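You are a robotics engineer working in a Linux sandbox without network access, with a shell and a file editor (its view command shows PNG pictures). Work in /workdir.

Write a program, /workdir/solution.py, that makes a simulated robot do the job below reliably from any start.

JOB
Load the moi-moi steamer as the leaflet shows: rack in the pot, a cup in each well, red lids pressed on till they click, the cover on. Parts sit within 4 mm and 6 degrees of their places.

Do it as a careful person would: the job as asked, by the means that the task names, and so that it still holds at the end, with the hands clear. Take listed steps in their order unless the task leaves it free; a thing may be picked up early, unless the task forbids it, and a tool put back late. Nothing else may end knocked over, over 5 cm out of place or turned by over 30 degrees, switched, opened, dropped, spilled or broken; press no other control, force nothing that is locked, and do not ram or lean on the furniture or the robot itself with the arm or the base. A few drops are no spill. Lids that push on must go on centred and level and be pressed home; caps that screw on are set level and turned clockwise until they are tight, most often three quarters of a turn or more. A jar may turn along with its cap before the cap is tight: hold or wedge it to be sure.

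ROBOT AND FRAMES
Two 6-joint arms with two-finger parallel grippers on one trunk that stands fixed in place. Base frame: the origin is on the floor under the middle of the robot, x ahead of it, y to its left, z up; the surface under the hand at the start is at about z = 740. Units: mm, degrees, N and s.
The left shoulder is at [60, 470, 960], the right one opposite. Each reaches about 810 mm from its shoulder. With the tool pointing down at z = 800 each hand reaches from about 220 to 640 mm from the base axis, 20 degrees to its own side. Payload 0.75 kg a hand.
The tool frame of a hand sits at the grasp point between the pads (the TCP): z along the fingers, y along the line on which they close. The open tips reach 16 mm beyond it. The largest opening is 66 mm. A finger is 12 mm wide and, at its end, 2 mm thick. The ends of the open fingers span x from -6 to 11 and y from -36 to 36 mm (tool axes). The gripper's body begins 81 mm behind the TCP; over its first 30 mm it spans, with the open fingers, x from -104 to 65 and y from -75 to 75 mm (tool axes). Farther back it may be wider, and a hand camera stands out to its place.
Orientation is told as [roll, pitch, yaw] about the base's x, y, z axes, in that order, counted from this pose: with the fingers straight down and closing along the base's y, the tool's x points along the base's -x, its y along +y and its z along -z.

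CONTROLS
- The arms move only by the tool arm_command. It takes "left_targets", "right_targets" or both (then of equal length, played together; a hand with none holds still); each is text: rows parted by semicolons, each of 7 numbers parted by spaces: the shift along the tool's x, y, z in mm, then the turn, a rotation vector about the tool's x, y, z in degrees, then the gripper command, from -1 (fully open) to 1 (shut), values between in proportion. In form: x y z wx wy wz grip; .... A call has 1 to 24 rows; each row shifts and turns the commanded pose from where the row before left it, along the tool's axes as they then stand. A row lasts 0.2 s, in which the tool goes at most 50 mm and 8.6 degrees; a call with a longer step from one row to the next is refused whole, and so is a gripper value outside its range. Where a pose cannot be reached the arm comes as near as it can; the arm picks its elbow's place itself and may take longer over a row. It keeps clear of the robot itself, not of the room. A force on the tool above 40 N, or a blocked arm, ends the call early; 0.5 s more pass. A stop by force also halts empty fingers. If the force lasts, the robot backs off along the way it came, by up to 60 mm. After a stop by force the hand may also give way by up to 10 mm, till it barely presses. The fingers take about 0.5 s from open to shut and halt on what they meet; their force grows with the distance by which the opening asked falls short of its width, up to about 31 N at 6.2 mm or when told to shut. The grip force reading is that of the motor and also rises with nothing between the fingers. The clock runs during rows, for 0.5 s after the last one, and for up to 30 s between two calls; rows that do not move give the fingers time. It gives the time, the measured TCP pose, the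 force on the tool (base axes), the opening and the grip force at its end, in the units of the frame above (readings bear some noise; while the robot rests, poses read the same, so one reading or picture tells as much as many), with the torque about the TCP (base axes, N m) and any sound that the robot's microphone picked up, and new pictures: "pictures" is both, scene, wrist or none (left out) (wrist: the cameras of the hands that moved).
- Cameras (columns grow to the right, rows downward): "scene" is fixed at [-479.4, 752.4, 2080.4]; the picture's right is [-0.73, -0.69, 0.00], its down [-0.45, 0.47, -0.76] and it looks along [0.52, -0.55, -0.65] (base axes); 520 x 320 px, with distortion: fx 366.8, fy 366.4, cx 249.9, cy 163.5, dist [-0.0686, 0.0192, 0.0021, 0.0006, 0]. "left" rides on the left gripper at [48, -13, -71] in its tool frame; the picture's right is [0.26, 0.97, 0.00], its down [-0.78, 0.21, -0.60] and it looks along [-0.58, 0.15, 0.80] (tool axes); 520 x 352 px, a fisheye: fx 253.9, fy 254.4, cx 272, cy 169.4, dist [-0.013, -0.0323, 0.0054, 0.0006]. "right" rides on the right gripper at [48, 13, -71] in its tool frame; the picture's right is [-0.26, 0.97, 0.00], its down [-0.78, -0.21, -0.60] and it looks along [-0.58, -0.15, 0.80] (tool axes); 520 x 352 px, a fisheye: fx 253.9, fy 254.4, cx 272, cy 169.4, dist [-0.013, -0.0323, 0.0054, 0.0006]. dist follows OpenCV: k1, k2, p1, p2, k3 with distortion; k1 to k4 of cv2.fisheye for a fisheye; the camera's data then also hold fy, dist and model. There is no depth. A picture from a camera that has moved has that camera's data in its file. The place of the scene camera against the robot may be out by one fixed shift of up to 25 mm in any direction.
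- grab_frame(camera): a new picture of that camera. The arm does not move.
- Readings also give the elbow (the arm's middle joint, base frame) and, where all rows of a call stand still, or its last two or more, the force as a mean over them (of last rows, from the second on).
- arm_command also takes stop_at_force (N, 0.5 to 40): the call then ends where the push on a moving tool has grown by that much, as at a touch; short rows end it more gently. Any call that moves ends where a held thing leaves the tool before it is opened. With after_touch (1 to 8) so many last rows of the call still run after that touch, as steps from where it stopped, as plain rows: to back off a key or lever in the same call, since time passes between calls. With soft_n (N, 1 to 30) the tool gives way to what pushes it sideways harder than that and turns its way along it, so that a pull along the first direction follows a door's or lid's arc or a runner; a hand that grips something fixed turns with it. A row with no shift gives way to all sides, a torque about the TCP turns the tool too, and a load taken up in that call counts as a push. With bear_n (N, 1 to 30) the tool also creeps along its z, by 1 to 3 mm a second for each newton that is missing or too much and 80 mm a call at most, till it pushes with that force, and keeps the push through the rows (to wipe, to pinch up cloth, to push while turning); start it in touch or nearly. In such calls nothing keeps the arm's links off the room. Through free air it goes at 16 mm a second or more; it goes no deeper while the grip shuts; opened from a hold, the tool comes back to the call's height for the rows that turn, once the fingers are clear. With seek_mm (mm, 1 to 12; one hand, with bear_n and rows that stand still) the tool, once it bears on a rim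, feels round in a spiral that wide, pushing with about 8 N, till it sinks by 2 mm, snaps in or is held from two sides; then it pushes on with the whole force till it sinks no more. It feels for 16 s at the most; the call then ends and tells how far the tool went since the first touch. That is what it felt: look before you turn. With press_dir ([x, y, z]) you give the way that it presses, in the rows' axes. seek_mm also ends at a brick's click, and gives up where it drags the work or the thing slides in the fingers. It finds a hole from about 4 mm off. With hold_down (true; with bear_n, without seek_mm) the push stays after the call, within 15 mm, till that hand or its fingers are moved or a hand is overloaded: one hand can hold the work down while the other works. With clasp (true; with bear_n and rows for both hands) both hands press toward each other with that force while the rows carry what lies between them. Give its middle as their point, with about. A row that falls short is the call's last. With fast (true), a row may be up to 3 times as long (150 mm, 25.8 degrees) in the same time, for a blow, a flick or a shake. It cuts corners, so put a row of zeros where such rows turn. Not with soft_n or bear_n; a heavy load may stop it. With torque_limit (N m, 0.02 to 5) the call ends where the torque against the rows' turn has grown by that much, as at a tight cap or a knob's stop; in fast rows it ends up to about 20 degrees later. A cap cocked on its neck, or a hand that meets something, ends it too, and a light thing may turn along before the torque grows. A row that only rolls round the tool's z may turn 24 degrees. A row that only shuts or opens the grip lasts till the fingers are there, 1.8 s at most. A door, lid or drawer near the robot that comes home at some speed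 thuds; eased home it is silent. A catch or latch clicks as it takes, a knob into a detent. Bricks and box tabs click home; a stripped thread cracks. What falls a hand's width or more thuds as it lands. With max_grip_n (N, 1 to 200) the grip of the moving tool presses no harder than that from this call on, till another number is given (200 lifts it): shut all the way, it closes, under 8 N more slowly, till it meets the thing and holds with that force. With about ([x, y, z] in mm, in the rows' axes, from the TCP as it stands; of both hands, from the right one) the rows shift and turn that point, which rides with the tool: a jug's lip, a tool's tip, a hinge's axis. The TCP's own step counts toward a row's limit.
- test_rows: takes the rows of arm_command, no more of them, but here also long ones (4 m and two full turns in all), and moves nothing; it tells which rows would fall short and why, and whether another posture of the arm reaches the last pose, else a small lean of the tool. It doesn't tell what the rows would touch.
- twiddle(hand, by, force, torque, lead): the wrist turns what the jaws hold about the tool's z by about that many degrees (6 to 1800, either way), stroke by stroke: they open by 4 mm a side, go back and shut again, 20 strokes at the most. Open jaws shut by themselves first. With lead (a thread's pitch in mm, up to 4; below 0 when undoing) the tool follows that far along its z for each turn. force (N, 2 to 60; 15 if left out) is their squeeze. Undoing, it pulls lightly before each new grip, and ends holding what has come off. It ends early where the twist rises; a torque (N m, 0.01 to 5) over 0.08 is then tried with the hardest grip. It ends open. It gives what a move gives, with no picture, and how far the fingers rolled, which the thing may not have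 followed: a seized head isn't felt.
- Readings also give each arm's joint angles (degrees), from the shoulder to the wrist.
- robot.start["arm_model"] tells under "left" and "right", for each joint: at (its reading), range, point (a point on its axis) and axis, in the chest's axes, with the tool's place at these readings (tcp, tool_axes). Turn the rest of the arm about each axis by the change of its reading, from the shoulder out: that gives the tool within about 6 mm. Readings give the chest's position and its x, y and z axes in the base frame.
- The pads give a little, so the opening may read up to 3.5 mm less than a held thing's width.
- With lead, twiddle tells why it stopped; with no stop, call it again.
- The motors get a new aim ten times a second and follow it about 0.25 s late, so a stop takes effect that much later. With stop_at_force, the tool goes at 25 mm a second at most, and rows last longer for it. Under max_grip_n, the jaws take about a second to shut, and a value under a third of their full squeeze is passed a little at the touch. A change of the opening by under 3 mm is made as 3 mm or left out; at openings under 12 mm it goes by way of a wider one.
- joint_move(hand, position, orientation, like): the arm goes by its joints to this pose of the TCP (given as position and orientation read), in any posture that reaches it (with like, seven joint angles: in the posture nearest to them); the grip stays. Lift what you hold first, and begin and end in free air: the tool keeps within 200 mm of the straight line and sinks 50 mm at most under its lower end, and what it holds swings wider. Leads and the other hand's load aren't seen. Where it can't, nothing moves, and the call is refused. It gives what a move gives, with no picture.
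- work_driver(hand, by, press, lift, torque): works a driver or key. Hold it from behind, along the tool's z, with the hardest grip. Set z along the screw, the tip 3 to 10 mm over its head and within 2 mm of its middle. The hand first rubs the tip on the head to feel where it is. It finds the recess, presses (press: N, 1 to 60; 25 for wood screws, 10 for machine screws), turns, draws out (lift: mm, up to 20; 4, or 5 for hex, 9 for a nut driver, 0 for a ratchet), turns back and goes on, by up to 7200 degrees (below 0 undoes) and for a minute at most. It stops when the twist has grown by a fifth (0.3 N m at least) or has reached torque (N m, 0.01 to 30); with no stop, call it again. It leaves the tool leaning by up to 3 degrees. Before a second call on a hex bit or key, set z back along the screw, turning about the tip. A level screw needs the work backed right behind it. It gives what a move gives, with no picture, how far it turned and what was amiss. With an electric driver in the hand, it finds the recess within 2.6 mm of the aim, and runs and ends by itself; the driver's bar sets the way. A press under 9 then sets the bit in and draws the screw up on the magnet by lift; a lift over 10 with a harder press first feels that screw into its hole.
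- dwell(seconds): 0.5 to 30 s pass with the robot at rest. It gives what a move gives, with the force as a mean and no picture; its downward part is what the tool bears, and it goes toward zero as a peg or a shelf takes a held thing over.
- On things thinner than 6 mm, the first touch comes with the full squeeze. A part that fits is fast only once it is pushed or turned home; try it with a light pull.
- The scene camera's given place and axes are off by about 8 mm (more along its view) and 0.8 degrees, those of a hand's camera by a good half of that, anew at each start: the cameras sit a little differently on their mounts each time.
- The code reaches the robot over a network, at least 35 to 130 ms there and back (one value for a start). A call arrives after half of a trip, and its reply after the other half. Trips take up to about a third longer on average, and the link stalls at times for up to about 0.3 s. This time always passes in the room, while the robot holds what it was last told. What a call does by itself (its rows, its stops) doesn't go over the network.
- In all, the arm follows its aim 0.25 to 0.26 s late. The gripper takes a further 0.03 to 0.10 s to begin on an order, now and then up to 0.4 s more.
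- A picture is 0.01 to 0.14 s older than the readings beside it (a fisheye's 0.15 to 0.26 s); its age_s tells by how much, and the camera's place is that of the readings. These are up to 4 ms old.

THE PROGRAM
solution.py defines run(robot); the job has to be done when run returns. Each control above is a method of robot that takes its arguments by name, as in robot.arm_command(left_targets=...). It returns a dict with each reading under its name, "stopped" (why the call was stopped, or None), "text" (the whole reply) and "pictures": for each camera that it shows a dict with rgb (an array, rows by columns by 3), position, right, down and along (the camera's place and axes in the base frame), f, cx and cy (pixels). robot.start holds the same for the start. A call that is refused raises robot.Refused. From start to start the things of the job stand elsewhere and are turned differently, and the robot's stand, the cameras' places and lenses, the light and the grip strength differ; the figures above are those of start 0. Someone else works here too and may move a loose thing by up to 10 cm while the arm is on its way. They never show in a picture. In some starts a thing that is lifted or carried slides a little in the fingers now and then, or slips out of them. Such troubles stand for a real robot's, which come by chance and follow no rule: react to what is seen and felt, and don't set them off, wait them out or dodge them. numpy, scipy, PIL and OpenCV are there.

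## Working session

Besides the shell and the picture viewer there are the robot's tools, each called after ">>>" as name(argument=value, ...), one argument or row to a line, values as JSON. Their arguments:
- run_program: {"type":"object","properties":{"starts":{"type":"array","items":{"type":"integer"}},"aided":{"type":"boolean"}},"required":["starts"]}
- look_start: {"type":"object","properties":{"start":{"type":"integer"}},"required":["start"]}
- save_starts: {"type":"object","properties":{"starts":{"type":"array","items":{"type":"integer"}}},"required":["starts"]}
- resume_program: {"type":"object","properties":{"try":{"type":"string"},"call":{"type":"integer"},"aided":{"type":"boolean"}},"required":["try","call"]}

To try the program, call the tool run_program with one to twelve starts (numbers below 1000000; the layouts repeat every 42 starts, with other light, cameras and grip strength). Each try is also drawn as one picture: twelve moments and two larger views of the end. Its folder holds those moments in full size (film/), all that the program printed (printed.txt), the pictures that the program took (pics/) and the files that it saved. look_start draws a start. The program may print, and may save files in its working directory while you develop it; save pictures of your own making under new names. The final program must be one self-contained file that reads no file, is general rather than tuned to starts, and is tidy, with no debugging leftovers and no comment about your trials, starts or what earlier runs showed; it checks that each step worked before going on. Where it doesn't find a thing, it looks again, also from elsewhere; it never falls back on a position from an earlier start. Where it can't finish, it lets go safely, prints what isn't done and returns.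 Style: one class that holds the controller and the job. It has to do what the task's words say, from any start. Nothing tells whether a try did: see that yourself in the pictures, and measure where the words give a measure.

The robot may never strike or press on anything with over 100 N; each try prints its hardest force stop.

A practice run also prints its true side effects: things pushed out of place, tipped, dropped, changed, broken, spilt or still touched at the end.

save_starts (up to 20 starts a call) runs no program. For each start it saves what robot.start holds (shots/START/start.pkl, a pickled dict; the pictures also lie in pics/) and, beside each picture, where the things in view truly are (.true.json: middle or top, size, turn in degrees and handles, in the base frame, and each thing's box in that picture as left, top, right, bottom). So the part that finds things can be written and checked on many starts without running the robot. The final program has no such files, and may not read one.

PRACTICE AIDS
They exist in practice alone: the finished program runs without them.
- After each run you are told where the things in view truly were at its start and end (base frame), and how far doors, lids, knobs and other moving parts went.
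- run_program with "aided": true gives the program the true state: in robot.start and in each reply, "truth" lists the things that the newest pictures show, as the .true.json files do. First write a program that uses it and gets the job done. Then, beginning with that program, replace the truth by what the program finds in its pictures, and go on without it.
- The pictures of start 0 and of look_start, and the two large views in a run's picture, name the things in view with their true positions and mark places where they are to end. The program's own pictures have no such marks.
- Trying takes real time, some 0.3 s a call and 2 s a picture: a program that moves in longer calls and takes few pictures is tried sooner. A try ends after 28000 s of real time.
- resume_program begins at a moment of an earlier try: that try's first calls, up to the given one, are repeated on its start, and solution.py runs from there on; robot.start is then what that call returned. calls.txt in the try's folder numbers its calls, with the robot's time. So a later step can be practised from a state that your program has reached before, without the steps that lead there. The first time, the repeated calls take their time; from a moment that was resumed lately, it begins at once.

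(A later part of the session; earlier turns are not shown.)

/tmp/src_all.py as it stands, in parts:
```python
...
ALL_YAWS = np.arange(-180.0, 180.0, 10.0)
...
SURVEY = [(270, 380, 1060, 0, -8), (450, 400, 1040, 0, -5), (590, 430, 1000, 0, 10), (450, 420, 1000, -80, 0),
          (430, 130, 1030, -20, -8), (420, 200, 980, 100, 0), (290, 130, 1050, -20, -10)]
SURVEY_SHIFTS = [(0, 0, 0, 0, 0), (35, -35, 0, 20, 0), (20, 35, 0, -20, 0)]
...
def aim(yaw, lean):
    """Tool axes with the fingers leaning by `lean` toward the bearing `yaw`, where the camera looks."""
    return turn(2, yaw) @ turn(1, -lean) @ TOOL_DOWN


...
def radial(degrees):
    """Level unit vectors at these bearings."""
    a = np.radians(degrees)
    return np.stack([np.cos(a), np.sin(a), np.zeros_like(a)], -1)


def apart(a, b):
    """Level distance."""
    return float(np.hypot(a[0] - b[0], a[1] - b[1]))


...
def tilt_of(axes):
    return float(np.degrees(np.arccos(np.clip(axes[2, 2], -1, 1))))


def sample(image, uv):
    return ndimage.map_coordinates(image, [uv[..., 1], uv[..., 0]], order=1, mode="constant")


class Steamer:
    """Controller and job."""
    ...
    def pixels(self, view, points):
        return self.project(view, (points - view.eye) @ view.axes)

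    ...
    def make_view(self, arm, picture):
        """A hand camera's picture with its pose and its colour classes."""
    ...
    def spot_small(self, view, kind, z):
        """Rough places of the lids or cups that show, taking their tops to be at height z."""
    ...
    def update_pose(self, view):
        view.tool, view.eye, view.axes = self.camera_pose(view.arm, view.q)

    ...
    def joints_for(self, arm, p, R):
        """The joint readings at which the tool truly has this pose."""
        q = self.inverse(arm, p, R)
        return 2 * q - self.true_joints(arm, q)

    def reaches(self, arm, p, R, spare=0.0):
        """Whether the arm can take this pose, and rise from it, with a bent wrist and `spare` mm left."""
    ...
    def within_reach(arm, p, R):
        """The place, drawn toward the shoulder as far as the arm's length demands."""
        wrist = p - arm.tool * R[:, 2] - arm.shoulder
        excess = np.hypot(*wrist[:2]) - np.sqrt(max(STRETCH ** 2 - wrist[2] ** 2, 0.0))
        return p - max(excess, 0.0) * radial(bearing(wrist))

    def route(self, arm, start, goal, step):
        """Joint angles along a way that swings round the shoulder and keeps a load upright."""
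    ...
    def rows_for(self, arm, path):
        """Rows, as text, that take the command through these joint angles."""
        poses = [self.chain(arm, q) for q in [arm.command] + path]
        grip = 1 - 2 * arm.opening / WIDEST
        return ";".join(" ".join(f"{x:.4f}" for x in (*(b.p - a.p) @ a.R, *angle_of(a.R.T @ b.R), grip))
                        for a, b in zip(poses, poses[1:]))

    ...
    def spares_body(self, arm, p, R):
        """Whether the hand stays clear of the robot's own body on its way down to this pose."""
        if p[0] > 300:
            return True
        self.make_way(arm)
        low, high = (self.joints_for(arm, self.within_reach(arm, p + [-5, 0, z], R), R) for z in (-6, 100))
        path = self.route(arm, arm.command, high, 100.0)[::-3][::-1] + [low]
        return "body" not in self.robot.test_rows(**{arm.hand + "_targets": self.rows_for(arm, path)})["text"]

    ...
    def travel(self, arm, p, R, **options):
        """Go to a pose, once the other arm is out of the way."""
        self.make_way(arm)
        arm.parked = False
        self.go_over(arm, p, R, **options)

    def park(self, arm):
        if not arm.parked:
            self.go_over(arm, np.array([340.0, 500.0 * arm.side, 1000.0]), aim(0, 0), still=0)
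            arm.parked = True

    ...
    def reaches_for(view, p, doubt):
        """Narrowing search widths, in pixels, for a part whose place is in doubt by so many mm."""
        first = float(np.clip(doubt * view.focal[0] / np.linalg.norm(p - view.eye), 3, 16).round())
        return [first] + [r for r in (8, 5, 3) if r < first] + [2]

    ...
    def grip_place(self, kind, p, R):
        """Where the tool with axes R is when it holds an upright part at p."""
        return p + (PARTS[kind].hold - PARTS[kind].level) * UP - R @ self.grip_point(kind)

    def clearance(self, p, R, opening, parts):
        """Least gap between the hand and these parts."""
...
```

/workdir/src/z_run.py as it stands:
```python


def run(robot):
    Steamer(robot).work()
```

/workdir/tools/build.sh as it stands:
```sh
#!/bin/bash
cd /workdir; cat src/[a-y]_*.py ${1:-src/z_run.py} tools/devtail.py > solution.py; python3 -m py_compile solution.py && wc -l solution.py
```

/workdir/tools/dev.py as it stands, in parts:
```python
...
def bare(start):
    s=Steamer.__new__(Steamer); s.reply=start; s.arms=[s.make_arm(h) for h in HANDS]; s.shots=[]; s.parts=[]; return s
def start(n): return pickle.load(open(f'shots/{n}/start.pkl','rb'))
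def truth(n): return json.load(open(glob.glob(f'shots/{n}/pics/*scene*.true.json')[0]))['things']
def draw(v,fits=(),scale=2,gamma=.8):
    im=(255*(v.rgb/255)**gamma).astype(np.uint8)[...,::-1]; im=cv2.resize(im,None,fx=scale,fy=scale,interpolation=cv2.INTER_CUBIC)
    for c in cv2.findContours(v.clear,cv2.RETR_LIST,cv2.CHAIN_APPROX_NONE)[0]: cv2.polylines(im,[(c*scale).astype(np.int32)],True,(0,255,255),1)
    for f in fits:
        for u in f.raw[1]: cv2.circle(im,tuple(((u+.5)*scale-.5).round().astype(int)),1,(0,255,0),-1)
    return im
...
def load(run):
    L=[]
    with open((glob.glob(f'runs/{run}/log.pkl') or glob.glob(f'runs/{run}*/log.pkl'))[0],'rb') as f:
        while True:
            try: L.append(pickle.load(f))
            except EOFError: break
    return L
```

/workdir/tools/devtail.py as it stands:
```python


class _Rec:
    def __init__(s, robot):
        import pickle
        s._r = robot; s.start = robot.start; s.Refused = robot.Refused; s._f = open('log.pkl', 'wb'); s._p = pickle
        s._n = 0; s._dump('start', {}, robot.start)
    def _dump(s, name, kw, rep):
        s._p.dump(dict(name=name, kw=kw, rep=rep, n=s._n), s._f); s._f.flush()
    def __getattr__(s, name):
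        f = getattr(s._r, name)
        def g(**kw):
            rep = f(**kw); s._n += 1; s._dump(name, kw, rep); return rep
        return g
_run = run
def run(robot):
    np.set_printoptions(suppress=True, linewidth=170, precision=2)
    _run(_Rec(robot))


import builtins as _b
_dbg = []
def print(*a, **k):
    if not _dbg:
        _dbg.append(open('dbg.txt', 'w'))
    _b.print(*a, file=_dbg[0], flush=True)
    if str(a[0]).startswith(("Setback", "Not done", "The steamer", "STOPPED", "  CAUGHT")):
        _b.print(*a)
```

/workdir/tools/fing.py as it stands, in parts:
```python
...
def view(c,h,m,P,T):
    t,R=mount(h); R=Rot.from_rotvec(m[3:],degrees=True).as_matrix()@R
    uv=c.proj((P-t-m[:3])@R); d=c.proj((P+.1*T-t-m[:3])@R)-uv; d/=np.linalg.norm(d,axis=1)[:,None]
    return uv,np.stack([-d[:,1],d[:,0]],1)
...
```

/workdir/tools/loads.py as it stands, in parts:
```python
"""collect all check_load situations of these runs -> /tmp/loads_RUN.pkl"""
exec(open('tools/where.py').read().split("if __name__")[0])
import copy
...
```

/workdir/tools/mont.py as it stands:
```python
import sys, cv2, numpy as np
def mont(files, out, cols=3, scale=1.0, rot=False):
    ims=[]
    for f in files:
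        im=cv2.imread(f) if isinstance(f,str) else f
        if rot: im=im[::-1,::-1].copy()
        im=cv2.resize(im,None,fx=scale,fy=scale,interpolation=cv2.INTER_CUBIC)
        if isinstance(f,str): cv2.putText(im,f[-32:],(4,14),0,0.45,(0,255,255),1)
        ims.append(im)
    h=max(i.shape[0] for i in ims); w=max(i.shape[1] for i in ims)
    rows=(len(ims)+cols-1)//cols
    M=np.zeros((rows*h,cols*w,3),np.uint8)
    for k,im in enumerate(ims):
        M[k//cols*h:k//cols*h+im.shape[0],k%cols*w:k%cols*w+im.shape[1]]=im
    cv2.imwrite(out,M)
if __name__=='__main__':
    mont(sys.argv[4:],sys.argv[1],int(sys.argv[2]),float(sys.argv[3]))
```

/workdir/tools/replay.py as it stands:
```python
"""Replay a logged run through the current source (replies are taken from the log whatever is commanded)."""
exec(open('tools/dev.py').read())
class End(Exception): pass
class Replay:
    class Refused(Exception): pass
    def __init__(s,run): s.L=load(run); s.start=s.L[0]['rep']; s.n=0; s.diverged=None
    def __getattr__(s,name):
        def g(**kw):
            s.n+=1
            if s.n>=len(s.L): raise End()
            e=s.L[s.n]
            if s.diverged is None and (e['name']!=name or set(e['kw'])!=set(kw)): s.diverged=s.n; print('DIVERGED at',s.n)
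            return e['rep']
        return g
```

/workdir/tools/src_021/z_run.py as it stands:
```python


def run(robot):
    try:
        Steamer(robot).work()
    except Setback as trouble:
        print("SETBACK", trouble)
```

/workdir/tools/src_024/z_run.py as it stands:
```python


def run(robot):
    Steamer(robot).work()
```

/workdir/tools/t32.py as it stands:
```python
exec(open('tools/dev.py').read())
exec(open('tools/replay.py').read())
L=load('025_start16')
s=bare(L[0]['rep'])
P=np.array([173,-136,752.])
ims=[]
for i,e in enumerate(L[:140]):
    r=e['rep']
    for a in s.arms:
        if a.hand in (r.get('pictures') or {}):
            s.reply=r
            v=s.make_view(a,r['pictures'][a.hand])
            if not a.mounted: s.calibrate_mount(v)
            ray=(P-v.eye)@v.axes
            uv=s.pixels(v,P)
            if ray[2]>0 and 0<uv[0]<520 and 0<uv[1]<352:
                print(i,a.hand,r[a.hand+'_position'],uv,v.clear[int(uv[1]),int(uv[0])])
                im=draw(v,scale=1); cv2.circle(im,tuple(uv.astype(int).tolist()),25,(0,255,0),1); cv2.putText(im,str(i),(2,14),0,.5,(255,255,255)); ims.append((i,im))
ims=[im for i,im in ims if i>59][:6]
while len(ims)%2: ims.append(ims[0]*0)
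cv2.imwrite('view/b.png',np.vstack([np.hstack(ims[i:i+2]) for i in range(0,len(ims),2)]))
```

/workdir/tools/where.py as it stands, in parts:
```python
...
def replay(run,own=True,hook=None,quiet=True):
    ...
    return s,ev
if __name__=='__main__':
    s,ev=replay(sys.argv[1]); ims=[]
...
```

```bash
cd /workdir && sed -i 's/L\[:140\]/L[:260]/' tools/t32.py && python3 tools/t32.py; grep -v "^      miss\|^      drag\|   press" runs/025_start16/dbg.txt | head -24 | cut -c1-200; python3 - <<'EOF'
exec(open('tools/dev.py').read())
L=load('025_start16')
for i in range(60,100):
    e=L[i]
    if e['name']=='test_rows': print(i,e['rep']['text'][:260].replace('\n',' | '))
EOF
```

```text
2 left [268.2, 380.0, 1062.5] [40.55  3.9 ] 0
5 left [448.6, 420.4, 1002.2] [ 83.87 230.46] 0
8 left [290.3, 130.6, 1048.3] [92.3  37.11] 1
13 right [448.3, -419.7, 1003.6] [470.   151.13] 0
15 right [421.1, -201.6, 982.3] [104.99 102.79] 1
16 right [288.2, -129.6, 1049.3] [290.3    1.72] 0
38 left [344.3, 132.7, 836.2] [ 10.09 110.81] 0
48 left [276.2, 194.7, 823.0] [ 11.84 137.96] 0
59 left [278.1, 192.8, 822.5] [ 10.1  136.36] 0
155 right [240.4, -114.7, 833.5] [381.05  53.52] 1
156 right [237.9, -114.0, 786.7] [413.46  89.84] 1
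162 left [487.7, 380.4, 1001.5] [ 21.2  156.95] 0
164 left [455.9, 159.6, 982.7] [509.7   85.05] 0
170 right [479.1, -391.1, 999.3] [496.97  78.51] 1
172 right [450.9, -176.8, 977.2] [135.22 160.67] 1
175 left [290.2, 413.3, 1062.1] [20.51 81.02] 0
176 left [473.6, 428.1, 1035.5] [ 8.01 13.95] 0
178 left [471.3, 450.5, 1003.1] [148.32 275.19] 1
179 left [445.6, 156.6, 1024.9] [45.01 40.82] 0
181 left [307.6, 161.7, 1052.3] [76.05 96.64] 1
183 right [280.4, -420.8, 1062.7] [449.5   55.53] 1
186 right [459.8, -459.9, 1002.6] [411.55 214.4 ] 0
188 right [434.4, -245.3, 980.3] [87.75  9.59] 0
189 right [306.7, -175.1, 1050.2] [354.36  23.37] 1
211 left [308.1, 67.9, 980.9] [126.55 175.51] 0
224 left [323.6, -9.6, 954.5] [112.51  39.83] 1
225 left [324.7, -11.0, 912.7] [97.55 52.28] 1
242 left [326.2, -12.7, 889.7] [85.35 60.87] 1
244 left [314.5, 55.7, 981.5] [124.14 164.42] 0
survey cover(573,-209) rack(588,311) pot(562,79) lid(346,136) cup(656,512) cup(527,556) cup(428,351) cup(386,479) lid(393,-219) cup(364,266) lid(682,-389) lid(386,-407) lid(242,-104)
aside lid [345.93 136.3  752.  ] [280. 200. 752.] left 15 -50.0 -40.0
  aim [-0.36 -0.01 -0.25] 0.72 0.2 3
  aim [ 0.35 -0.06 -0.17] 0.93 0.5 2
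  grip [-0.06  1.28 -0.82] 54.8 32.7
  load [ 0.45 -0.21  0.84] [-0.13  0.37 -0.  ] 0.76 1.0 54.8
  load [ 0.04 -0.05 -0.01] [-0.05  0.06 -0.  ] 0.78 1.0 54.8
  load [ 0.    0.05 -0.01] [-0.12 -0.04 -0.  ] 0.76 1.0 54.8
  seen [0. 0. 0.] []
   down [-0.8   0.89  0.7 ] [-3.2  1.7 12.1]
  noted [ 1.02 -2.17 -0.86] 0.89 0.2
aside lid [ 241.92 -104.42  752.07] [ 280. -204.  752.] right 15 110.0 50.0
  aim [ 0.01  0.57 -0.91] 0.96 0.3 2
Setback: a lid is not where it was
survey rack(588,312) cover(574,-208) pot(563,80) lid(280,199) cup(656,515) cup(527,557) cup(385,481) cup(428,352) cup(364,267) lid(393,-218) lid(683,-389) lid(386,-407)
survey rack(588,312) cover(574,-208) pot(563,80) lid(280,199) cup(656,515) cup(526,558) cup(385,481) cup(428,352) cup(364,267) lid(393,-218) lid(683,-388) lid(386,-406)
drag left [563.04  80.2  839.99] [325.   0. 740.] [248.78 -25.68 804.99] 7.999999999999972 10.0
  aim [ 0.85 -0.3  -0.  ] 0.35 0.2 5
pot [329.94  -6.89 840.  ] 5.0 [] 
fetch rack [588.44 312.23 755.61] [329.94  -6.89 760.8 ] left 15 -20.0 -60.0
  aim [ 0.66 -0.1  -1.44] 0.51 0.3 2
  aim [ 0.75 -0.02 -1.05] 0.5 0.3 2
  grip [-0.18 -0.22 -0.19] 19.1 32.8
  load [ 0.78 -0.38  1.7 ] [-0.29  0.02  0.15] 0.39 0.98 19.1
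60 left hand would fall short: row 3 (row 3: the arm would meet the robot's body; short by 23.0 mm and 0.0 degrees; no clear posture reaches the last pose from here; it does with the tool turned by [-13.0, 4.0, -7.0] degrees about the base axes)
61 every row is in reach
62 left hand would fall short: row 3 (row 3: the arm would meet the robot's body; short by 73.0 mm and 0.0 degrees; no clear posture reaches the last pose from here)
63 left hand would fall short: row 4 (row 4: the arm would meet the robot's body; short by 64.0 mm and 0.0 degrees; no clear posture reaches the last pose from here; it does with the tool turned by [0.0, 12.0, -9.0] degrees about the base axes)
64 left hand would fall short: row 3 (row 3: the arm would meet the robot's body; short by 73.0 mm and 0.0 degrees; no clear posture reaches the last pose from here)
65 left hand would fall short: row 5 (row 5: the arm would meet the robot's body; short by 32.0 mm and 0.0 degrees; no clear posture reaches the last pose from here; it does with the tool turned by [2.0, 12.0, -9.0] degrees about the base axes)
66 left hand would fall short: row 3 (row 3: the arm would meet the robot's body; short by 70.0 mm and 0.0 degrees; no clear posture reaches the last pose from here)
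67 left hand would fall short: row 5 (row 5: the arm would meet the robot's body; short by 11.0 mm and 0.0 degrees; no clear posture reaches the last pose from here; it does with the tool turned by [4.0, 11.0, -9.0] degrees about the base axes)
68 left hand would fall short: row 3 (row 3: the arm would meet the robot's body; short by 67.0 mm and 0.0 degrees; no clear posture reaches the last pose from here)
69 every row is in reach
70 left hand would fall short: row 4 (row 4: the arm would meet the robot's body; short by 32.0 mm and 0.0 degrees; no clear posture reaches the last pose from here; it does with the tool turned by [-12.0, 4.0, -7.0] degrees about the base axes)
71 every row is in reach
72 left hand would fall short: row 4 (row 4: the arm would meet the robot's body; short by 67.0 mm and 0.0 degrees; no clear posture reaches the last pose from here; it does with the tool turned by [0.0, 11.0, -10.0] degrees about the base axes)
73 left hand would fall short: row 5 (row 5: the arm would meet the robot's body; short by 35.0 mm and 0.0 degrees; no clear posture reaches the last pose from here; it does with the tool turned by [2.0, 11.0, -10.0] degrees about the base axes)
74 left hand would fall short: row 3 (row 3: the arm would meet the robot's body; short by 75.0 mm and 0.0 degrees; no clear posture reaches the last pose from here)
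75 left hand would fall short: row 5 (row 5: the arm would meet the robot's body; short by 11.0 mm and 0.0 degrees; no clear posture reaches the last pose from here; it does with the tool turned by [4.0, 10.0, -10.0] degrees about the base axes)
76 left hand would fall short: row 3 (row 3: the arm would meet the robot's body; short by 73.0 mm and 0.0 degrees; no clear posture reaches the last pose from here)
77 every row is in reach
80 every row is in reach
81 right hand would fall short: row 5 (row 5: the arm would meet the robot's body; short by 27.0 mm and 0.0 degrees; no clear posture reaches the last pose from here; it does with the tool turned by [-13.0, 7.0, 0.0] degrees about the base axes)
82 right hand would fall short: row 5 (row 5: the arm would meet the robot's body; short by 27.0 mm and 0.0 degrees; no clear posture reaches the last pose from here; it does with the tool turned by [-7.0, 13.0, 0.0] degrees about the base axes)
83 right hand would fall short: row 4 (row 4: the arm would meet the robot's body; short by 4.0 mm and 0.0 degrees; no clear posture reaches the last pose from here; it does with the tool turned by [-12.0, 9.0, 0.0] degrees about the base axes)
84 right hand would fall short: row 5 (row 5: the arm would meet the robot's body; short by 24.0 mm and 0.0 degrees; no clear posture reaches the last pose from here; it does with the tool turned by [-9.0, 12.0, 0.0] degrees about the base axes)
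85 every row is in reach
86 every row is in reach
87 right hand would fall short: row 5 (row 5: the arm would meet the robot's body; short by 39.0 mm and 0.0 degrees; no clear posture reaches the last pose from here; it does with the tool turned by [-4.0, 14.0, 1.0] degrees about the base axes)
88 right hand would fall short: row 5 (row 5: the arm would meet the robot's body; short by 39.0 mm and 0.0 degrees; no clear posture reaches the last pose from here; it does with the tool turned by [-7.0, 13.0, 1.0] degrees about the base axes)
89 right hand would fall short: row 4 (row 4: the arm would meet the robot's body; short by 40.0 mm and 0.0 degrees; no clear posture reaches the last pose from here; it does with the tool turned by [-12.0, 9.0, 0.0] degrees about the base axes)
90 right hand would fall short: row 5 (row 5: the arm would meet the robot's body; short by 37.0 mm and 0.0 degrees; no clear posture reaches the last pose from here; it does with the tool turned by [-9.0, 12.0, 1.0] degrees about the base axes)
91 right hand would fall short: row 4 (row 4: the arm would meet the robot's body; short by 30.0 mm and 0.0 degrees; no clear posture reaches the last pose from here; it does with the tool turned by [-10.0, 11.0, 0.0] degrees about the base axes)
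92 right hand would fall short: row 6 (row 6: the arm would meet the robot's body; short by 7.0 mm and 0.0 degrees; no clear posture reaches the last pose from here; it does with the tool turned by [-11.0, 10.0, 1.0] degrees about the base axes)
93 right hand would fall short: row 3 (row 3: the arm would meet the robot's body; short by 7.0 mm and 0.0 degrees; no clear posture reaches the last pose from here; it does with the tool turned by [-14.0, 3.0, -2.0] degrees about the base axes)
94 right hand would fall short: row 6 (row 6: the arm would meet the robot's body; short by 31.0 mm and 0.0 degrees; no clear posture reaches the last pose from here; it does with the tool turned by [-13.0, 8.0, 1.0] degrees about the base axes)
95 right hand would fall short: row 3 (row 3: the arm would meet the robot's body; short by 12.0 mm and 0.0 degrees; no clear posture reaches the last pose from here; it does with the tool turned by [-14.0, 6.0, -2.0] degrees about the base axes)
96 right hand would fall short: row 7 (row 7: the arm would meet the robot's body; short by 22.0 mm and 0.0 degrees; no clear posture reaches the last pose from here; it does with the tool turned by [-14.0, 6.0, 1.0] degrees about the base axes)
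97 right hand would fall short: row 3 (row 3: the arm would meet the robot's body; short by 14.0 mm and 0.0 degrees; no clear posture reaches the last pose from here; it does with the tool turned by [-12.0, 8.0, -2.0] degrees about the base axes)
98 every row is in reach
99 every row is in reach
```

```bash
cd /workdir && sed -i 's/if i>59/if i in (156,170,172,178,181,189)/' tools/t32.py && python3 tools/t32.py >/dev/null
```

```text
(no output)
```

View /workdir/view/b.png

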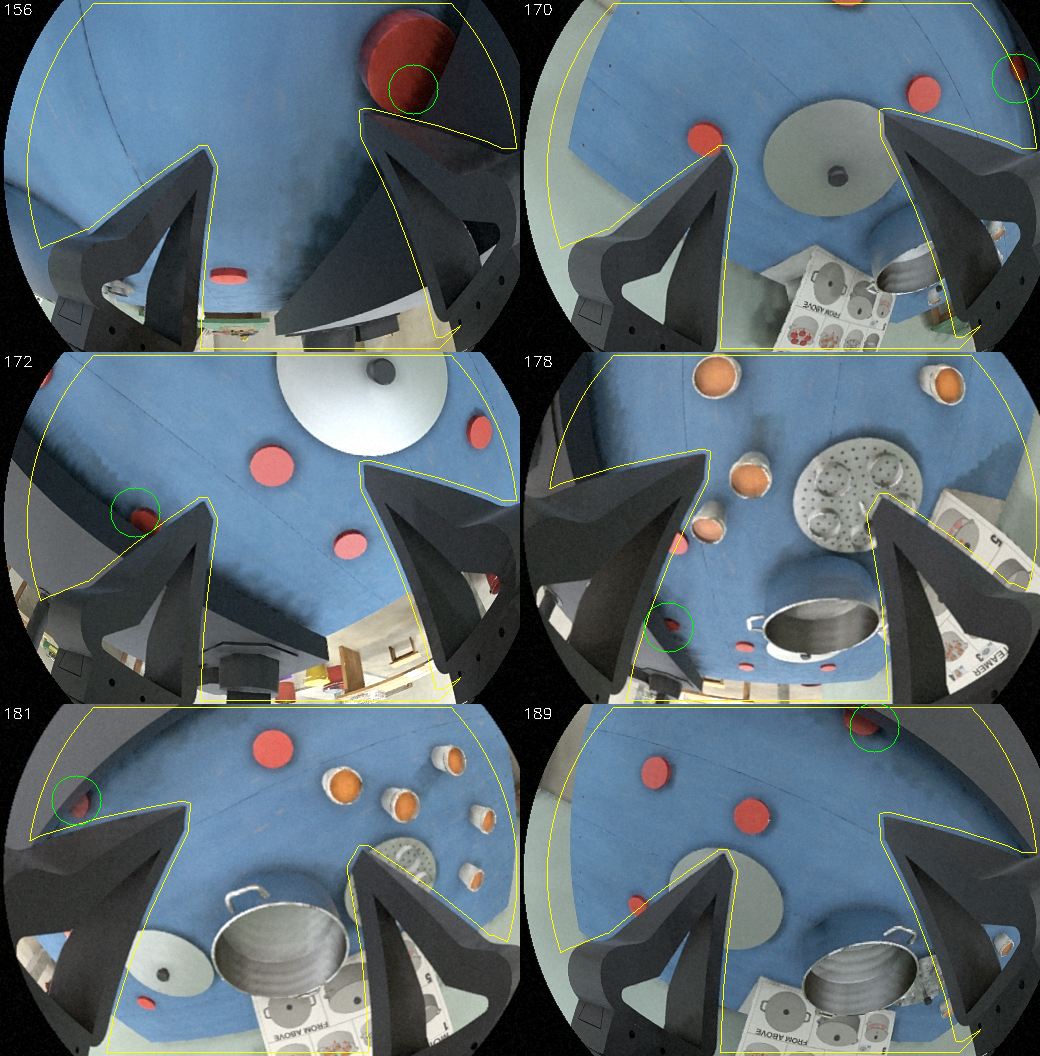

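```bash
cd /workdir && cat > tools/t33.py <<'EOF'
exec(open('tools/where.py').read().split("if __name__")[0])
V=[]
def hook(g,s,r):
    S=g['Steamer']; of=S.fresh_view
    def fv(self,arm):
        v=of(self,arm); V.append(v)
        if r.n>260: raise End()
        return v
    S.fresh_view=fv
s,ev=replay('025_start16',hook=hook)
out=[]
for v in V:
    s.update_pose(v)
    out.append(dict(n=v.n,hand=v.arm.hand,rgb=v.rgb,eye=v.eye,axes=v.axes,focal=v.focal,centre=v.centre,lens=v.lens,clear=v.clear,colour=v.colour))
pickle.dump(out,open('/tmp/v16.pkl','wb'))
EOF
python3 tools/t33.py; cat > tools/t34.py <<'EOF'
exec(open('tools/dev.py').read())
V=[Record(**d) for d in pickle.load(open('/tmp/v16.pkl','rb'))]
s=bare(start(16))
# for each view: the boundary between table and non-table near x~170, as a ray in the x-z plane
for v in V:
    res=[]
    for y in (-250,-50,50,250):
        xs=np.arange(260,60,-1.); P=np.c_[xs,0*xs+y,0*xs+740]
        uv=s.pixels(v,P); ok=(sample(v.clear,uv)>0)&(((P-v.eye)@v.axes)[:,2]>0)
        t=sample(v.colour['table'].view(np.uint8),uv)>0
        if ok[:150].all() and t[:20].all() and abs(y-v.eye[1])<250: res.append((y,xs[np.argmin(t)]))
    if res: print(v.n,v.hand,v.eye,res)
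print([ (n,min((t['centre'][0],t['name'][-3:]) for t in truth(n))) for n in range(40)])
EOF
python3 tools/t34.py
```

```text
5 left [ 425.94  468.23 1064.09] [(250, np.float64(150.0))]
7 left [ 443.87  163.92 1043.31] [(50, np.float64(139.0)), (250, np.float64(141.0))]
13 right [ 433.32 -466.   1074.99] [(-250, np.float64(89.0))]
15 right [ 443.52 -144.59 1058.45] [(-250, np.float64(78.0)), (-50, np.float64(140.0))]
155 right [ 259.39 -173.78  891.47] [(50, np.float64(108.0))]
156 right [ 258.4  -173.7   843.75] [(50, np.float64(82.0))]
164 left [ 491.77  132.97 1045.34] [(-50, np.float64(122.0)), (50, np.float64(99.0))]
172 right [ 490.4  -126.25 1050.72] [(-50, np.float64(260.0)), (50, np.float64(260.0))]
180 left [ 445.91  188.43 1042.14] [(250, np.float64(143.0))]
181 left [ 275.56  177.88 1121.48] [(50, np.float64(151.0))]
188 right [ 439.71 -182.11 1053.58] [(-250, np.float64(89.0))]
189 right [ 272.65 -183.91 1130.32] [(-50, np.float64(154.0)), (50, np.float64(153.0))]
[(0, (275.0, 'cup')), (1, (338.0, 'lid')), (2, (290.0, 'lid')), (3, (318.0, 'cup')), (4, (217.0, 'lid')), (5, (293.0, 'lid')), (6, (239.0, 'cup')), (7, (305.0, 'lid')), (8, (261.0, 'lid')), (9, (307.0, 'cup')), (10, (269.0, 'cup')), (11, (308.0, 'lid')), (12, (313.0, 'cup')), (13, (378.0, 'cup')), (14, (227.0, 'cup')), (15, (266.0, 'cup')), (16, (237.0, 'lid')), (17, (328.0, 'cup')), (18, (264.0, 'lid')), (19, (229.0, 'cup')), (20, (334.0, 'lid')), (21, (266.0, 'cup')), (22, (239.0, 'cup')), (23, (333.0, 'cup')), (24, (307.0, 'cup')), (25, (300.0, 'lid')), (26, (335.0, 'cup')), (27, (326.0, 'cup')), (28, (242.0, 'cup')), (29, (250.0, 'lid')), (30, (229.0, 'lid')), (31, (242.0, 'lid')), (32, (312.0, 'cup')), (33, (302.0, 'lid')), (34, (252.0, 'cup')), (35, (300.0, 'lid')), (36, (243.0, 'lid')), (37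, (307.0, 'lid')), (38, (262.0, 'lid')), (39, (250.0, 'cup'))]
```

```bash
cd /workdir && cat > tools/exp9.py <<'EOF'


def run(robot):
    import re
    s = Steamer(robot)
    s.park(s.arms[0]); arm = s.arms[1]
    s.travel(arm, np.array([330., -200, 950]), aim(100, 0))
    for y in (-136, -300, 0):
        for yaw, sign in ((180, 1), (160, 1), (140, 1), (0, -1), (30, -1), (90, 0)):
            for lean in ((15, 28, 38, 45, 52) if sign else (0,)):
                row = ""
                for x in (150, 165, 180, 195, 210, 225):
                    R = aim(yaw, sign * lean)
                    p = s.grip_place("lid", np.array([x, y, 752.]), R)
                    low, high = (s.joints_for(arm, p + d * np.array([1, 0, 1.]), R) for d in (0, 90))
                    path = s.route(arm, arm.command, high, 100.0)[::-3][::-1] + [low]
                    t = robot.test_rows(right_targets=s.rows_for(arm, path))["text"]
                    m = re.findall(r"short by ([\d.]+)", t)
                    row += " %5s" % ("ok" if "every row" in t else ("b" if "body" in t else "r") + "%.0f" % float(m[-1]) if m else "?")
                print("Not done", y, yaw, sign * lean, row, "reach", s.reaches(arm, p, R), "gap %.0f" % s.clearance(p, R, 66, []))
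EOF
tools/build.sh tools/exp9.py
```

```text
1560 solution.py
```

>>> run_program(
  starts=[16],
  aided=true,
)

```text
start 16: the program ran to its end; ended at 65 s after 470 calls; force stops 0; side effects: none; picture: runs/026_start16/film.png
truly, at the start (base frame, mm): steamer pot middle [560.0, 72.0, 790.0], turned -1.0 degrees; steamer rack middle [590.0, 305.0, 782.0], turned -90.0 degrees; moi-moi cup middle [364.0, 263.0, 765.0], turned 159.0 degrees; moi-moi cup middle [429.0, 347.0, 765.0], turned -80.0 degrees; moi-moi cup middle [388.0, 476.0, 765.0], turned -83.0 degrees; moi-moi cup middle [660.0, 507.0, 765.0], turned 150.0 degrees; moi-moi cup middle [531.0, 551.0, 765.0], turned 64.0 degrees; steamer cover middle [567.0, -215.0, 760.0], turned -84.0 degrees; red cup lid middle [344.0, 134.0, 746.0], turned -66.0 degrees; red cup lid middle [237.0, -106.0, 746.0], turned -105.0 degrees; red cup lid middle [386.0, -222.0, 746.0], turned 55.0 degrees; red cup lid middle [377.0, -410.0, 746.0], turned 36.0 degrees; red cup lid middle [673.0, -396.0, 746.0], turned -80.0 degrees
truly, at the end (base frame, mm): steamer pot middle [560.0, 72.0, 790.0], turned -1.0 degrees; steamer rack middle [590.0, 305.0, 782.0], turned -90.0 degrees; moi-moi cup middle [364.0, 263.0, 765.0], turned 159.0 degrees; moi-moi cup middle [429.0, 347.0, 765.0], turned -80.0 degrees; moi-moi cup middle [388.0, 476.0, 765.0], turned -83.0 degrees; moi-moi cup middle [660.0, 507.0, 765.0], turned 150.0 degrees; moi-moi cup middle [531.0, 551.0, 765.0], turned 64.0 degrees; steamer cover middle [567.0, -215.0, 760.0], turned -84.0 degrees; red cup lid middle [344.0, 134.0, 746.0], turned -66.0 degrees; red cup lid middle [237.0, -106.0, 746.0], turned -105.0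 degrees; red cup lid middle [386.0, -222.0, 746.0], turned 55.0 degrees; red cup lid middle [377.0, -410.0, 746.0], turned 36.0 degrees; red cup lid middle [673.0, -396.0, 746.0], turned -80.0 degrees
done -300 0 -45    b44   b13    ok    ok    ok    ok reach True gap -2
Not done -300 0 -52    b44    ok    ok    ok    ok    ok reach True gap -19
Not done -300 30 -15    b74   b55   b40   b23    ok    ok reach True gap 70
Not done -300 30 -28    b69   b48   b28    b8    ok    ok reach True gap 40
Not done -300 30 -38    b69   b48   b27    ok    ok    ok reach True gap 16
Not done -300 30 -45    b71   b49   b27    ok    ok    ok reach True gap -2
Not done -300 30 -52    b71   b49   b27    ok    ok    ok reach True gap -19
Not done -300 90 0    b94   b80   b65   b49   b30   b11 reach True gap 80
Not done 0 180 15    b50   b32   b12    ok    ok    ok reach True gap 60
Not done 0 180 28    b48   b23    ok    ok    ok    ok reach True gap 39
Not done 0 180 38    b48   b23    ok    ok    ok    ok reach True gap 22
Not done 0 180 45    b46   b26    ok    ok    ok    ok reach True gap 10
Not done 0 180 52    b46   b26    ok    ok    ok    ok reach False gap -2
Not done 0 160 15    b70   b53   b35   b16    ok    ok reach True gap 60
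Not done 0 160 28    b61   b39   b18    ok    ok    ok reach True gap 39
Not done 0 160 38    b61   b40   b15    ok    ok    ok reach True gap 22
Not done 0 160 45    b61   b40   b13    ok    ok    ok reach True gap 10
Not done 0 160 52    b61   b42   b14    ok    ok    ok reach True gap -2
Not done 0 140 15    b86   b71   b55   b36   b17    ok reach True gap 60
Not done 0 140 28    b80   b62   b42   b21    ok    ok reach True gap 39
Not done 0 140 38    b76   b56   b34   b12    ok    ok reach True gap 22
Not done 0 140 45    b74   b52   b31    b7    ok    ok reach True gap 10
Not done 0 140 52    b74   b53   b31    b4    ok    ok reach True gap -2
Not done 0 0 -15    b48   b27    b5    ok    ok    ok reach True gap 70
Not done 0 0 -28    b49   b26    ok    ok    ok    ok reach True gap 40
Not done 0 0 -38    b46   b21    ok    ok    ok    r5 reach True gap 16
Not done 0 0 -45    b48   b23    ok    ok    r8    r8 reach True gap -2
Not done 0 0 -52    b45   b23    r7   r11   r11   r11 reach False gap -19
Not done 0 30 -15    b75   b57   b40   b24    b4    ok reach True gap 70
Not done 0 30 -28    b70   b49   b30    b9    ok    ok reach True gap 40
Not done 0 30 -38     r6    r5    r5    r5    r6    r5 reach False gap 16
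Not done 0 30 -45    r11   r10    r9    r8   r11   r11 reach False gap -2
Not done 0 30 -52    r19   r19   r19   r22   r23   r23 reach False gap -19
Not done 0 90 0    b96   b81   b68   b50   b34   b15 reach True gap 80
```

```bash
cd /workdir && head -31 runs/026_start16/dbg.txt | cut -c10-
```

```text
-136 180 15    b50   b33   b12    ok    ok    ok reach True gap 60
-136 180 28    b46   b22    ok    ok    ok    ok reach True gap 39
-136 180 38    b46   b21    ok    ok    ok    ok reach True gap 22
-136 180 45    b46   b20    ok    ok    ok    ok reach True gap 10
-136 180 52    b46   b25    ok    ok    ok    ok reach True gap -2
-136 160 15    b70   b53   b34   b14    ok    ok reach True gap 60
-136 160 28    b60   b39   b17    ok    ok    ok reach True gap 39
-136 160 38    b61   b39   b15    ok    ok    ok reach True gap 22
-136 160 45    b59   b39   b12    ok    ok    ok reach True gap 10
-136 160 52    b61   b41   b12    ok    ok    ok reach True gap -2
-136 140 15    b86   b71   b55   b36   b17    ok reach True gap 60
-136 140 28    b79   b61   b42   b20    ok    ok reach True gap 39
-136 140 38    b76   b56   b34   b12    ok    ok reach True gap 22
-136 140 45    b73   b52   b31    b7    ok    ok reach True gap 10
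-136 140 52    b73   b52   b30    ok    ok    ok reach True gap -2
-136 0 -15    b48   b27    b5    ok    ok    ok reach True gap 70
-136 0 -28    b48   b22    ok    ok    ok    ok reach True gap 40
-136 0 -38    b46   b17    ok    ok    ok    ok reach True gap 16
-136 0 -45    b46   b16    ok    ok    ok    ok reach True gap -2
-136 0 -52    b45    ok    ok    ok    ok    ok reach True gap -19
-136 30 -15    b75   b57   b40   b24    b4    ok reach True gap 70
-136 30 -28    b69   b49   b30    b8    ok    ok reach True gap 40
-136 30 -38    b69   b49   b28    ok    ok    ok reach True gap 16
-136 30 -45    b72   b51   b28    ok    ok    ok reach True gap -2
-136 30 -52    b71   b51   b27    ok    ok    ok reach True gap -19
-136 90 0    b95   b80   b66   b50   b30   b11 reach True gap 80
-300 180 15    b50   b31   b11    ok    ok    ok reach True gap 60
-300 180 28    b47   b21    ok    ok    ok    ok reach True gap 39
-300 180 38    b46   b19    ok    ok    ok    ok reach True gap 22
-300 180 45    b46   b19    ok    ok    ok    ok reach True gap 10
-300 180 52    b45   b18    ok    ok    ok    ok reach False gap -2
```

```bash
cd /workdir && cat > tools/t35.py <<'EOF'
exec(open('tools/dev.py').read())
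V={d['n']:Record(**d) for d in pickle.load(open('/tmp/v16.pkl','rb'))}
s=bare(start(16)); ims=[]
for n in (155,156,172,189):
    v=V[n]; im=draw(v,scale=2,gamma=.5)
    for x,z,c in ((180,740,(0,255,0)),(160,740,(255,255,0)),(180,830,(255,0,255)),(160,800,(0,128,255))):
        P=np.c_[np.full(60,x),np.linspace(-400,300,60),np.full(60,z)]; P=P[((P-v.eye)@v.axes)[:,2]>0]
        for u in s.pixels(v,P): cv2.circle(im,tuple((u*2).round().astype(int).tolist()),1,c,-1)
    ims.append(im[:460,500:] if n!=172 else im[60:520,:540])
cv2.imwrite('view/b.png',np.vstack([np.hstack(ims[:2]),np.hstack(ims[2:])]))
EOF
python3 tools/t35.py
```

```text
(no output)
```

View /workdir/view/b.png

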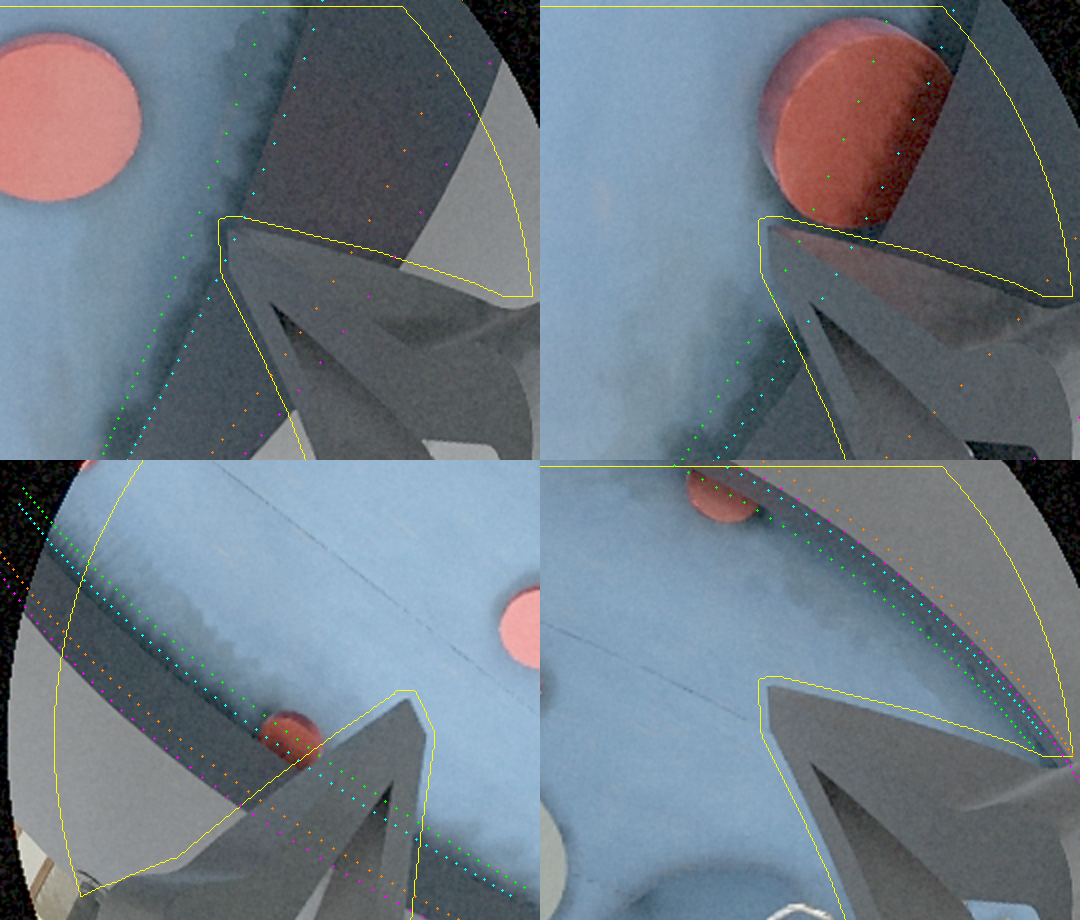

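```bash
cd /workdir && cat > tools/t36.py <<'EOF'
exec(open('tools/dev.py').read())
s=bare(start(16)); 
v0=[s.make_view(a,s.reply['pictures'][a.hand]) for a in s.arms]
def cover(poses,pot):
    xs=np.arange(180,820,30.) ; ys=np.arange(0,720,45.)
    G=np.array([[[x,y,752.] for x in xs] for y in ys]); cnt=np.zeros(G.shape[:2],int)
    for a,v in zip(s.arms,v0):
        for x,y,z,yaw,lean in poses:
            p=np.array([x,y*a.side,z],float); R=aim(yaw*a.side,lean)
            if not s.reaches(a,s.within_reach(a,p,R),R) and a.side>0: print('unreach',x,y,z,yaw,lean,s.joints_for(a,p,R))
            v.q=s.joints_for(a,s.within_reach(a,p,R),R); s.update_pose(v)
            P=G[:,:,None]+31*radial(np.arange(0,360,30.))
            ok=(sample(v.clear,s.pixels(v,P))>0)&(((P-v.eye)@v.axes)[...,2]>0)
            if pot:
                for t in np.linspace(0,1,8):
                    Q=P+(v.eye-P)*(t*88/(v.eye[2]-752)); ok&=np.hypot(Q[...,0]-325,Q[...,1])>112
            cnt+=(ok.mean(2)>.85)&(np.linalg.norm(G[...,:2]-v.eye[:2],axis=2)<1.3*(v.eye[2]-752))
    return cnt,ys
extra=eval(sys.argv[1])
for pot in (0,1):
    C=[cover(np.add(SURVEY+extra,sh),pot) for sh in SURVEY_SHIFTS]
    for i,y in enumerate(C[0][1]): print('%4d'%y,'   '.join(''.join(str(c) if c else '.' for c in cc[0][i]) for cc in C))
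    print()
EOF
python3 tools/t36.py "[]"; python3 tools/t36.py "[(330,170,1010,-30,-32)]"
```

```text
   0 .222224422224664444222   2224442224222422222422   2224222224424444444222
  45 2343225542344434443222   2224443544422223344411   2333223233333444443222
  90 2344234354445543334321   1124334554432444443211   3233232334433355533321
 135 2344444354444344533321   ..23434655434444443312   2223334444544456543211
 180 2244343464444334443211   ..23355554444444333432   223432344444465343..11
 225 2244323464554323443111   .112566544456543333433   2224323454445533332111
 270 1343322354442333343..1   1224465442245544334322   1223222445544433443221
 315 1234433364443223343111   223344554322233343222.   1222322456633234332223
 360 1334445564444423444111   2334444334433344453431   1111223356665435554333
 405 .333345566444444444333   2244444433433334443322   1122234455665555555433
 450 1333334556544455444333   2223445533333344454432   1122244455666556655443
 495 1223334555444455543333   2223445533333444444333   .122133344555656555333
 540 1122212245442354443333   2233333433332444444333   ..11223333334433343121
 585 1112222222112222333111   1122111112222234432233   ..111111222221.211111.
 630 111121111112122211.111   1121111111222222322222   ..11111121111111111111
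 675 1112221111111111111...   112111111112222111111.   .111111122111112111111

   0 ............4664444222   ...........22422222422   ..........224444444222
  45 ..........134434443222   ..........322223344411   1.........123444443222
  90 .1.......3445543334321   .........2432444443211   22.......3323355533321
 135 2233...244444344533321   ..21...345434444443312   2222...444444456543211
 180 2243332364444334443211   ..22244454444444333432   223322344444465343..11
 225 2244323464554323443111   .112566544456543333433   2223223454445533332111
 270 1343322354442333343..1   1224465442245544334322   1223222445544433443221
 315 1234433364443223343111   223344554322233343222.   1222322456633234332223
 360 1334445564444423444111   2334444334433344453431   1111223356665435554333
 405 .333345566444444444333   2244444433433334443322   1122234455665555555433
 450 1333334556544455444333   2223445533333344454432   1122244455666556655443
 495 1223334555444455543333   2223445533333444444333   .122133344555656555333
 540 1122212245442354443333   2233333433332444444333   ..11223333334433343121
 585 1112222222112222333111   1122111112222234432233   ..111111222221.211111.
 630 111121111112122211.111   1121111111222222322222   ..11111121111111111111
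 675 1112221111111111111...   112111111112222111111.   .111111122111112111111

unreach 330 170 1010 -30 -32 [ 44.28  31.    60.32   8.65 119.59  16.48]
unreach 365 135 1010 -10 -32 [ 40.8   41.29  42.31  18.91 123.15  37.42]
unreach 350 205 1010 -50 -32 [ 44.01  29.22  63.31  -3.63 119.28  -6.86]
   0 2222224424446884444222   4446442224224644442422   2224222446646664444222
  45 3343225653566654443222   4446443545533335564411   2333223355555555443222
  90 3344235465557754334321   3346335665543555554211   3233233446654466643321
 135 3444555465555555633321   2245645766545555553312   3223345555765567654311
 180 3355454575555445553211   2245566665555555443432   333433455565576443..11
 225 3355434575665434554111   1223777655567654443433   3335434565556533332111
 270 2454433354442333343..1   2335565442356655444322   2334333556544433443221
 315 2345543364443223343111   334454554322233454222.   1333433556633234332223
 360 2445555564444423444111   3445554334433344453431   1122334456665435554333
 405 1444456566444444444333   3355554433433334443322   1123345566765555555433
 450 2444445666544455444333   3334556533333344454432   1123355566777656655443
 495 2334445666444455543333   3334556633333444444333   .122244455666767655333
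 540 2233323356552354443333   2344444533332444444333   ..11234444445543343121
 585 1223333333112222333111   1122111112222234432233   ..111222333331.211111.
 630 111121111112122211.111   1121111111222222322222   ..11112232111111111111
 675 1112221111111111111...   112111111112222111111.   .111111122111112111111

unreach 330 170 1010 -30 -32 [ 44.28  31.    60.32   8.65 119.59  16.48]
unreach 365 135 1010 -10 -32 [ 40.8   41.29  42.31  18.91 123.15  37.42]
unreach 350 205 1010 -50 -32 [ 44.01  29.22  63.31  -3.63 119.28  -6.86]
   0 ...........26884444222   ...........24644442422   ..........246664444222
  45 ..........256654443222   ..........433335564411   1.........245555443222
  90 11.......4557754334321   1........3543555554211   22.......4444466643321
 135 3333...355555555633321   1132...456545555553312   3222...555565567654311
 180 3354443475555445553211   2133355565555555443432   333323455565576443..11
 225 3355434575665434554111   1223777655567654443433   3334334565556533332111
 270 2454433354442333343..1   2335565442356655444322   2334333556544433443221
 315 2345543364443223343111   334454554322233454222.   1333433556633234332223
 360 2445555564444423444111   3445554334433344453431   1122334456665435554333
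 405 1444456566444444444333   3355554433433334443322   1123345566765555555433
 450 2444445666544455444333   3334556533333344454432   1123355566777656655443
 495 2334445666444455543333   3334556633333444444333   .122244455666767655333
 540 2233323356552354443333   2344444533332444444333   ..11234444445543343121
 585 1223333333112222333111   1122111112222234432233   ..111222333331.211111.
 630 111121111112122211.111   1121111111222222322222   ..11112232111111111111
 675 1112221111111111111...   112111111112222111111.   .111111122111112111111
```

```bash
cd /workdir && sed -i 's/if r.n>260/if r.n>900/' tools/t33.py && python3 tools/t33.py && cat > tools/t37.py <<'EOF'
exec(open('tools/dev.py').read())
V=[Record(**d) for d in pickle.load(open('/tmp/v16.pkl','rb'))]
s=bare(start(16)); P=np.array([178,-134,752.]); ims=[]
for v in V:
    if v.n<156 or v.eye[2]<1000: continue
    uv=s.pixels(v,P+[10,0,0])
    if ((P-v.eye)@v.axes)[2]<0 or not sample(v.clear,uv[None])[0] or apart(v.eye,P)>400: continue
    v.warmth=v.rgb[...,0]-v.rgb[...,2]
    ps=[p for p in s.spot_small(v,'lid',752) if apart(p,P)<40]
    o=''
    for p in ps:
        fit=s.fit(v,'lid',p,np.eye(3),[12,12,3,.6,.6,1],s.reaches_for(v,p,9.))
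        if fit:
            u=s.pixels(v,fit.p+42*radial(ALL_YAWS)); sh=sample(v.clear,u)>0
            o+=f' {p[:2]} fit {fit.p} share {fit.share:.2f} agree {fit.agree:.2f} tilt {tilt_of(fit.R):.1f} table {(sample(v.colour["table"].view(np.uint8),u)*sh).sum()/sh.sum():.2f}'
        else: o+=f' {p} nofit'
    print(v.n,v.hand,v.eye.round(),o)
    im=cv2.copyMakeBorder(draw(v,scale=1,gamma=.6),40,40,40,40,0); x,y=uv.astype(int); im=cv2.resize(im[y:y+80,x:x+80],None,fx=2,fy=2); cv2.putText(im,str(v.n),(2,14),0,.5,(255,255,255)); ims.append(im)
ims=ims[:18]
while len(ims)%6: ims.append(ims[0]*0)
cv2.imwrite('view/b.png',np.vstack([np.hstack(ims[i:i+6]) for i in range(0,len(ims),6)]))
EOF
python3 tools/t37.py | head -24
```

```text
172 right [ 490. -126. 1051.]  [ 186.55 -132.81] fit [ 178.79 -135.94  751.87] share 0.26 agree 0.86 tilt 0.0 table 0.68
181 left [ 275.  177. 1121.]  [ 185.42 -138.44] fit [ 177.72 -137.23  751.69] share 0.32 agree 0.74 tilt 0.1 table 0.48
183 right [ 244. -424. 1141.]  [ 188.69 -133.62] fit [ 178.01 -135.05  751.85] share 0.44 agree 1.00 tilt 0.0 table 0.50
188 right [ 439. -182. 1053.]  [ 185.28 -137.99] fit [ 179.34 -135.71  751.86] share 0.28 agree 0.91 tilt 0.0 table 0.86
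189 right [ 272. -185. 1130.]  [ 186.98 -134.92] fit [ 177.75 -135.03  752.14] share 0.42 agree 1.00 tilt 0.0 table 0.78
224 left [ 295.   47. 1002.] 
544 left [ 253.  131. 1121.]  [ 183.03 -137.81] fit [ 176.64 -140.1   751.43] share 0.42 agree 0.86 tilt 0.1 table 0.42
551 right [ 438. -151. 1054.]  [ 183.   -136.38] fit [ 171.45 -134.62  753.28] share 0.39 agree 0.85 tilt 0.1 table 0.53
552 right [ 247. -135. 1131.]  [ 185.15 -136.36] fit [ 178.11 -135.55  752.55] share 0.44 agree 1.00 tilt 0.0 table 0.85
571 right [ 489. -123. 1053.]  [ 190.49 -134.84] fit [ 177.8  -138.55  752.52] share 0.18 agree 0.72 tilt 0.0 table 0.23
574 left [ 237.   53. 1047.]  [ 184.17 -138.52] fit [ 176.58 -141.2   751.41] share 0.36 agree 0.76 tilt 0.1 table 0.34
584 left [ 275.  175. 1120.]  [ 185.71 -138.73] fit [ 179.02 -135.2   751.84] share 0.24 agree 0.77 tilt 0.0 table 0.16
586 right [ 244. -426. 1137.]  [ 184.17 -135.64] fit [ 177.69 -135.05  752.17] share 0.50 agree 1.00 tilt 0.0 table 0.53
591 right [ 440. -182. 1055.]  [ 185.95 -136.88] fit [ 179.57 -135.12  752.3 ] share 0.22 agree 1.00 tilt 0.0 table 0.70
592 right [ 272. -185. 1127.]  [ 185.75 -135.15] fit [ 177.28 -134.22  752.37] share 0.46 agree 1.00 tilt 0.0 table 0.77
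604 left [ 253.  129. 1120.]  [ 182.51 -136.71] fit [ 176.53 -137.27  751.53] share 0.35 agree 0.74 tilt 0.1 table 0.42
611 right [ 438. -150. 1053.]  [ 183.78 -135.35] fit [ 178.48 -135.68  751.78] share 0.15 agree 0.65 tilt 0.0 table 0.69
612 right [ 248. -135. 1130.]  [ 186.58 -136.68] fit [ 177.92 -135.55  752.72] share 0.43 agree 1.00 tilt 0.0 table 0.89
631 right [ 491. -124. 1054.]  [ 187.14 -134.11] fit [ 179.26 -135.57  752.24] share 0.17 agree 0.86 tilt 0.0 table 0.30
634 left [ 239.   51. 1048.]  [ 184.73 -137.4 ] fit [ 176.6  -137.78  751.39] share 0.31 agree 0.65 tilt 0.1 table 0.47
644 left [ 275.  177. 1119.]  [ 186.57 -138.84] fit [ 178.61 -135.71  751.94] share 0.22 agree 0.73 tilt 0.0 table 0.16
646 right [ 241. -424. 1139.]  [ 185.25 -134.49] fit [ 177.4  -135.67  751.62] share 0.44 agree 1.00 tilt 0.1 table 0.50
651 right [ 439. -183. 1053.]  [ 184.66 -136.96] fit [ 179.84 -134.45  752.17] share 0.24 agree 1.00 tilt 0.0 table 0.82
652 right [ 273. -184. 1131.]  [ 188.09 -135.88] fit [ 177.4  -135.3   752.84] share 0.40 agree 1.00 tilt 0.0 table 0.77
```

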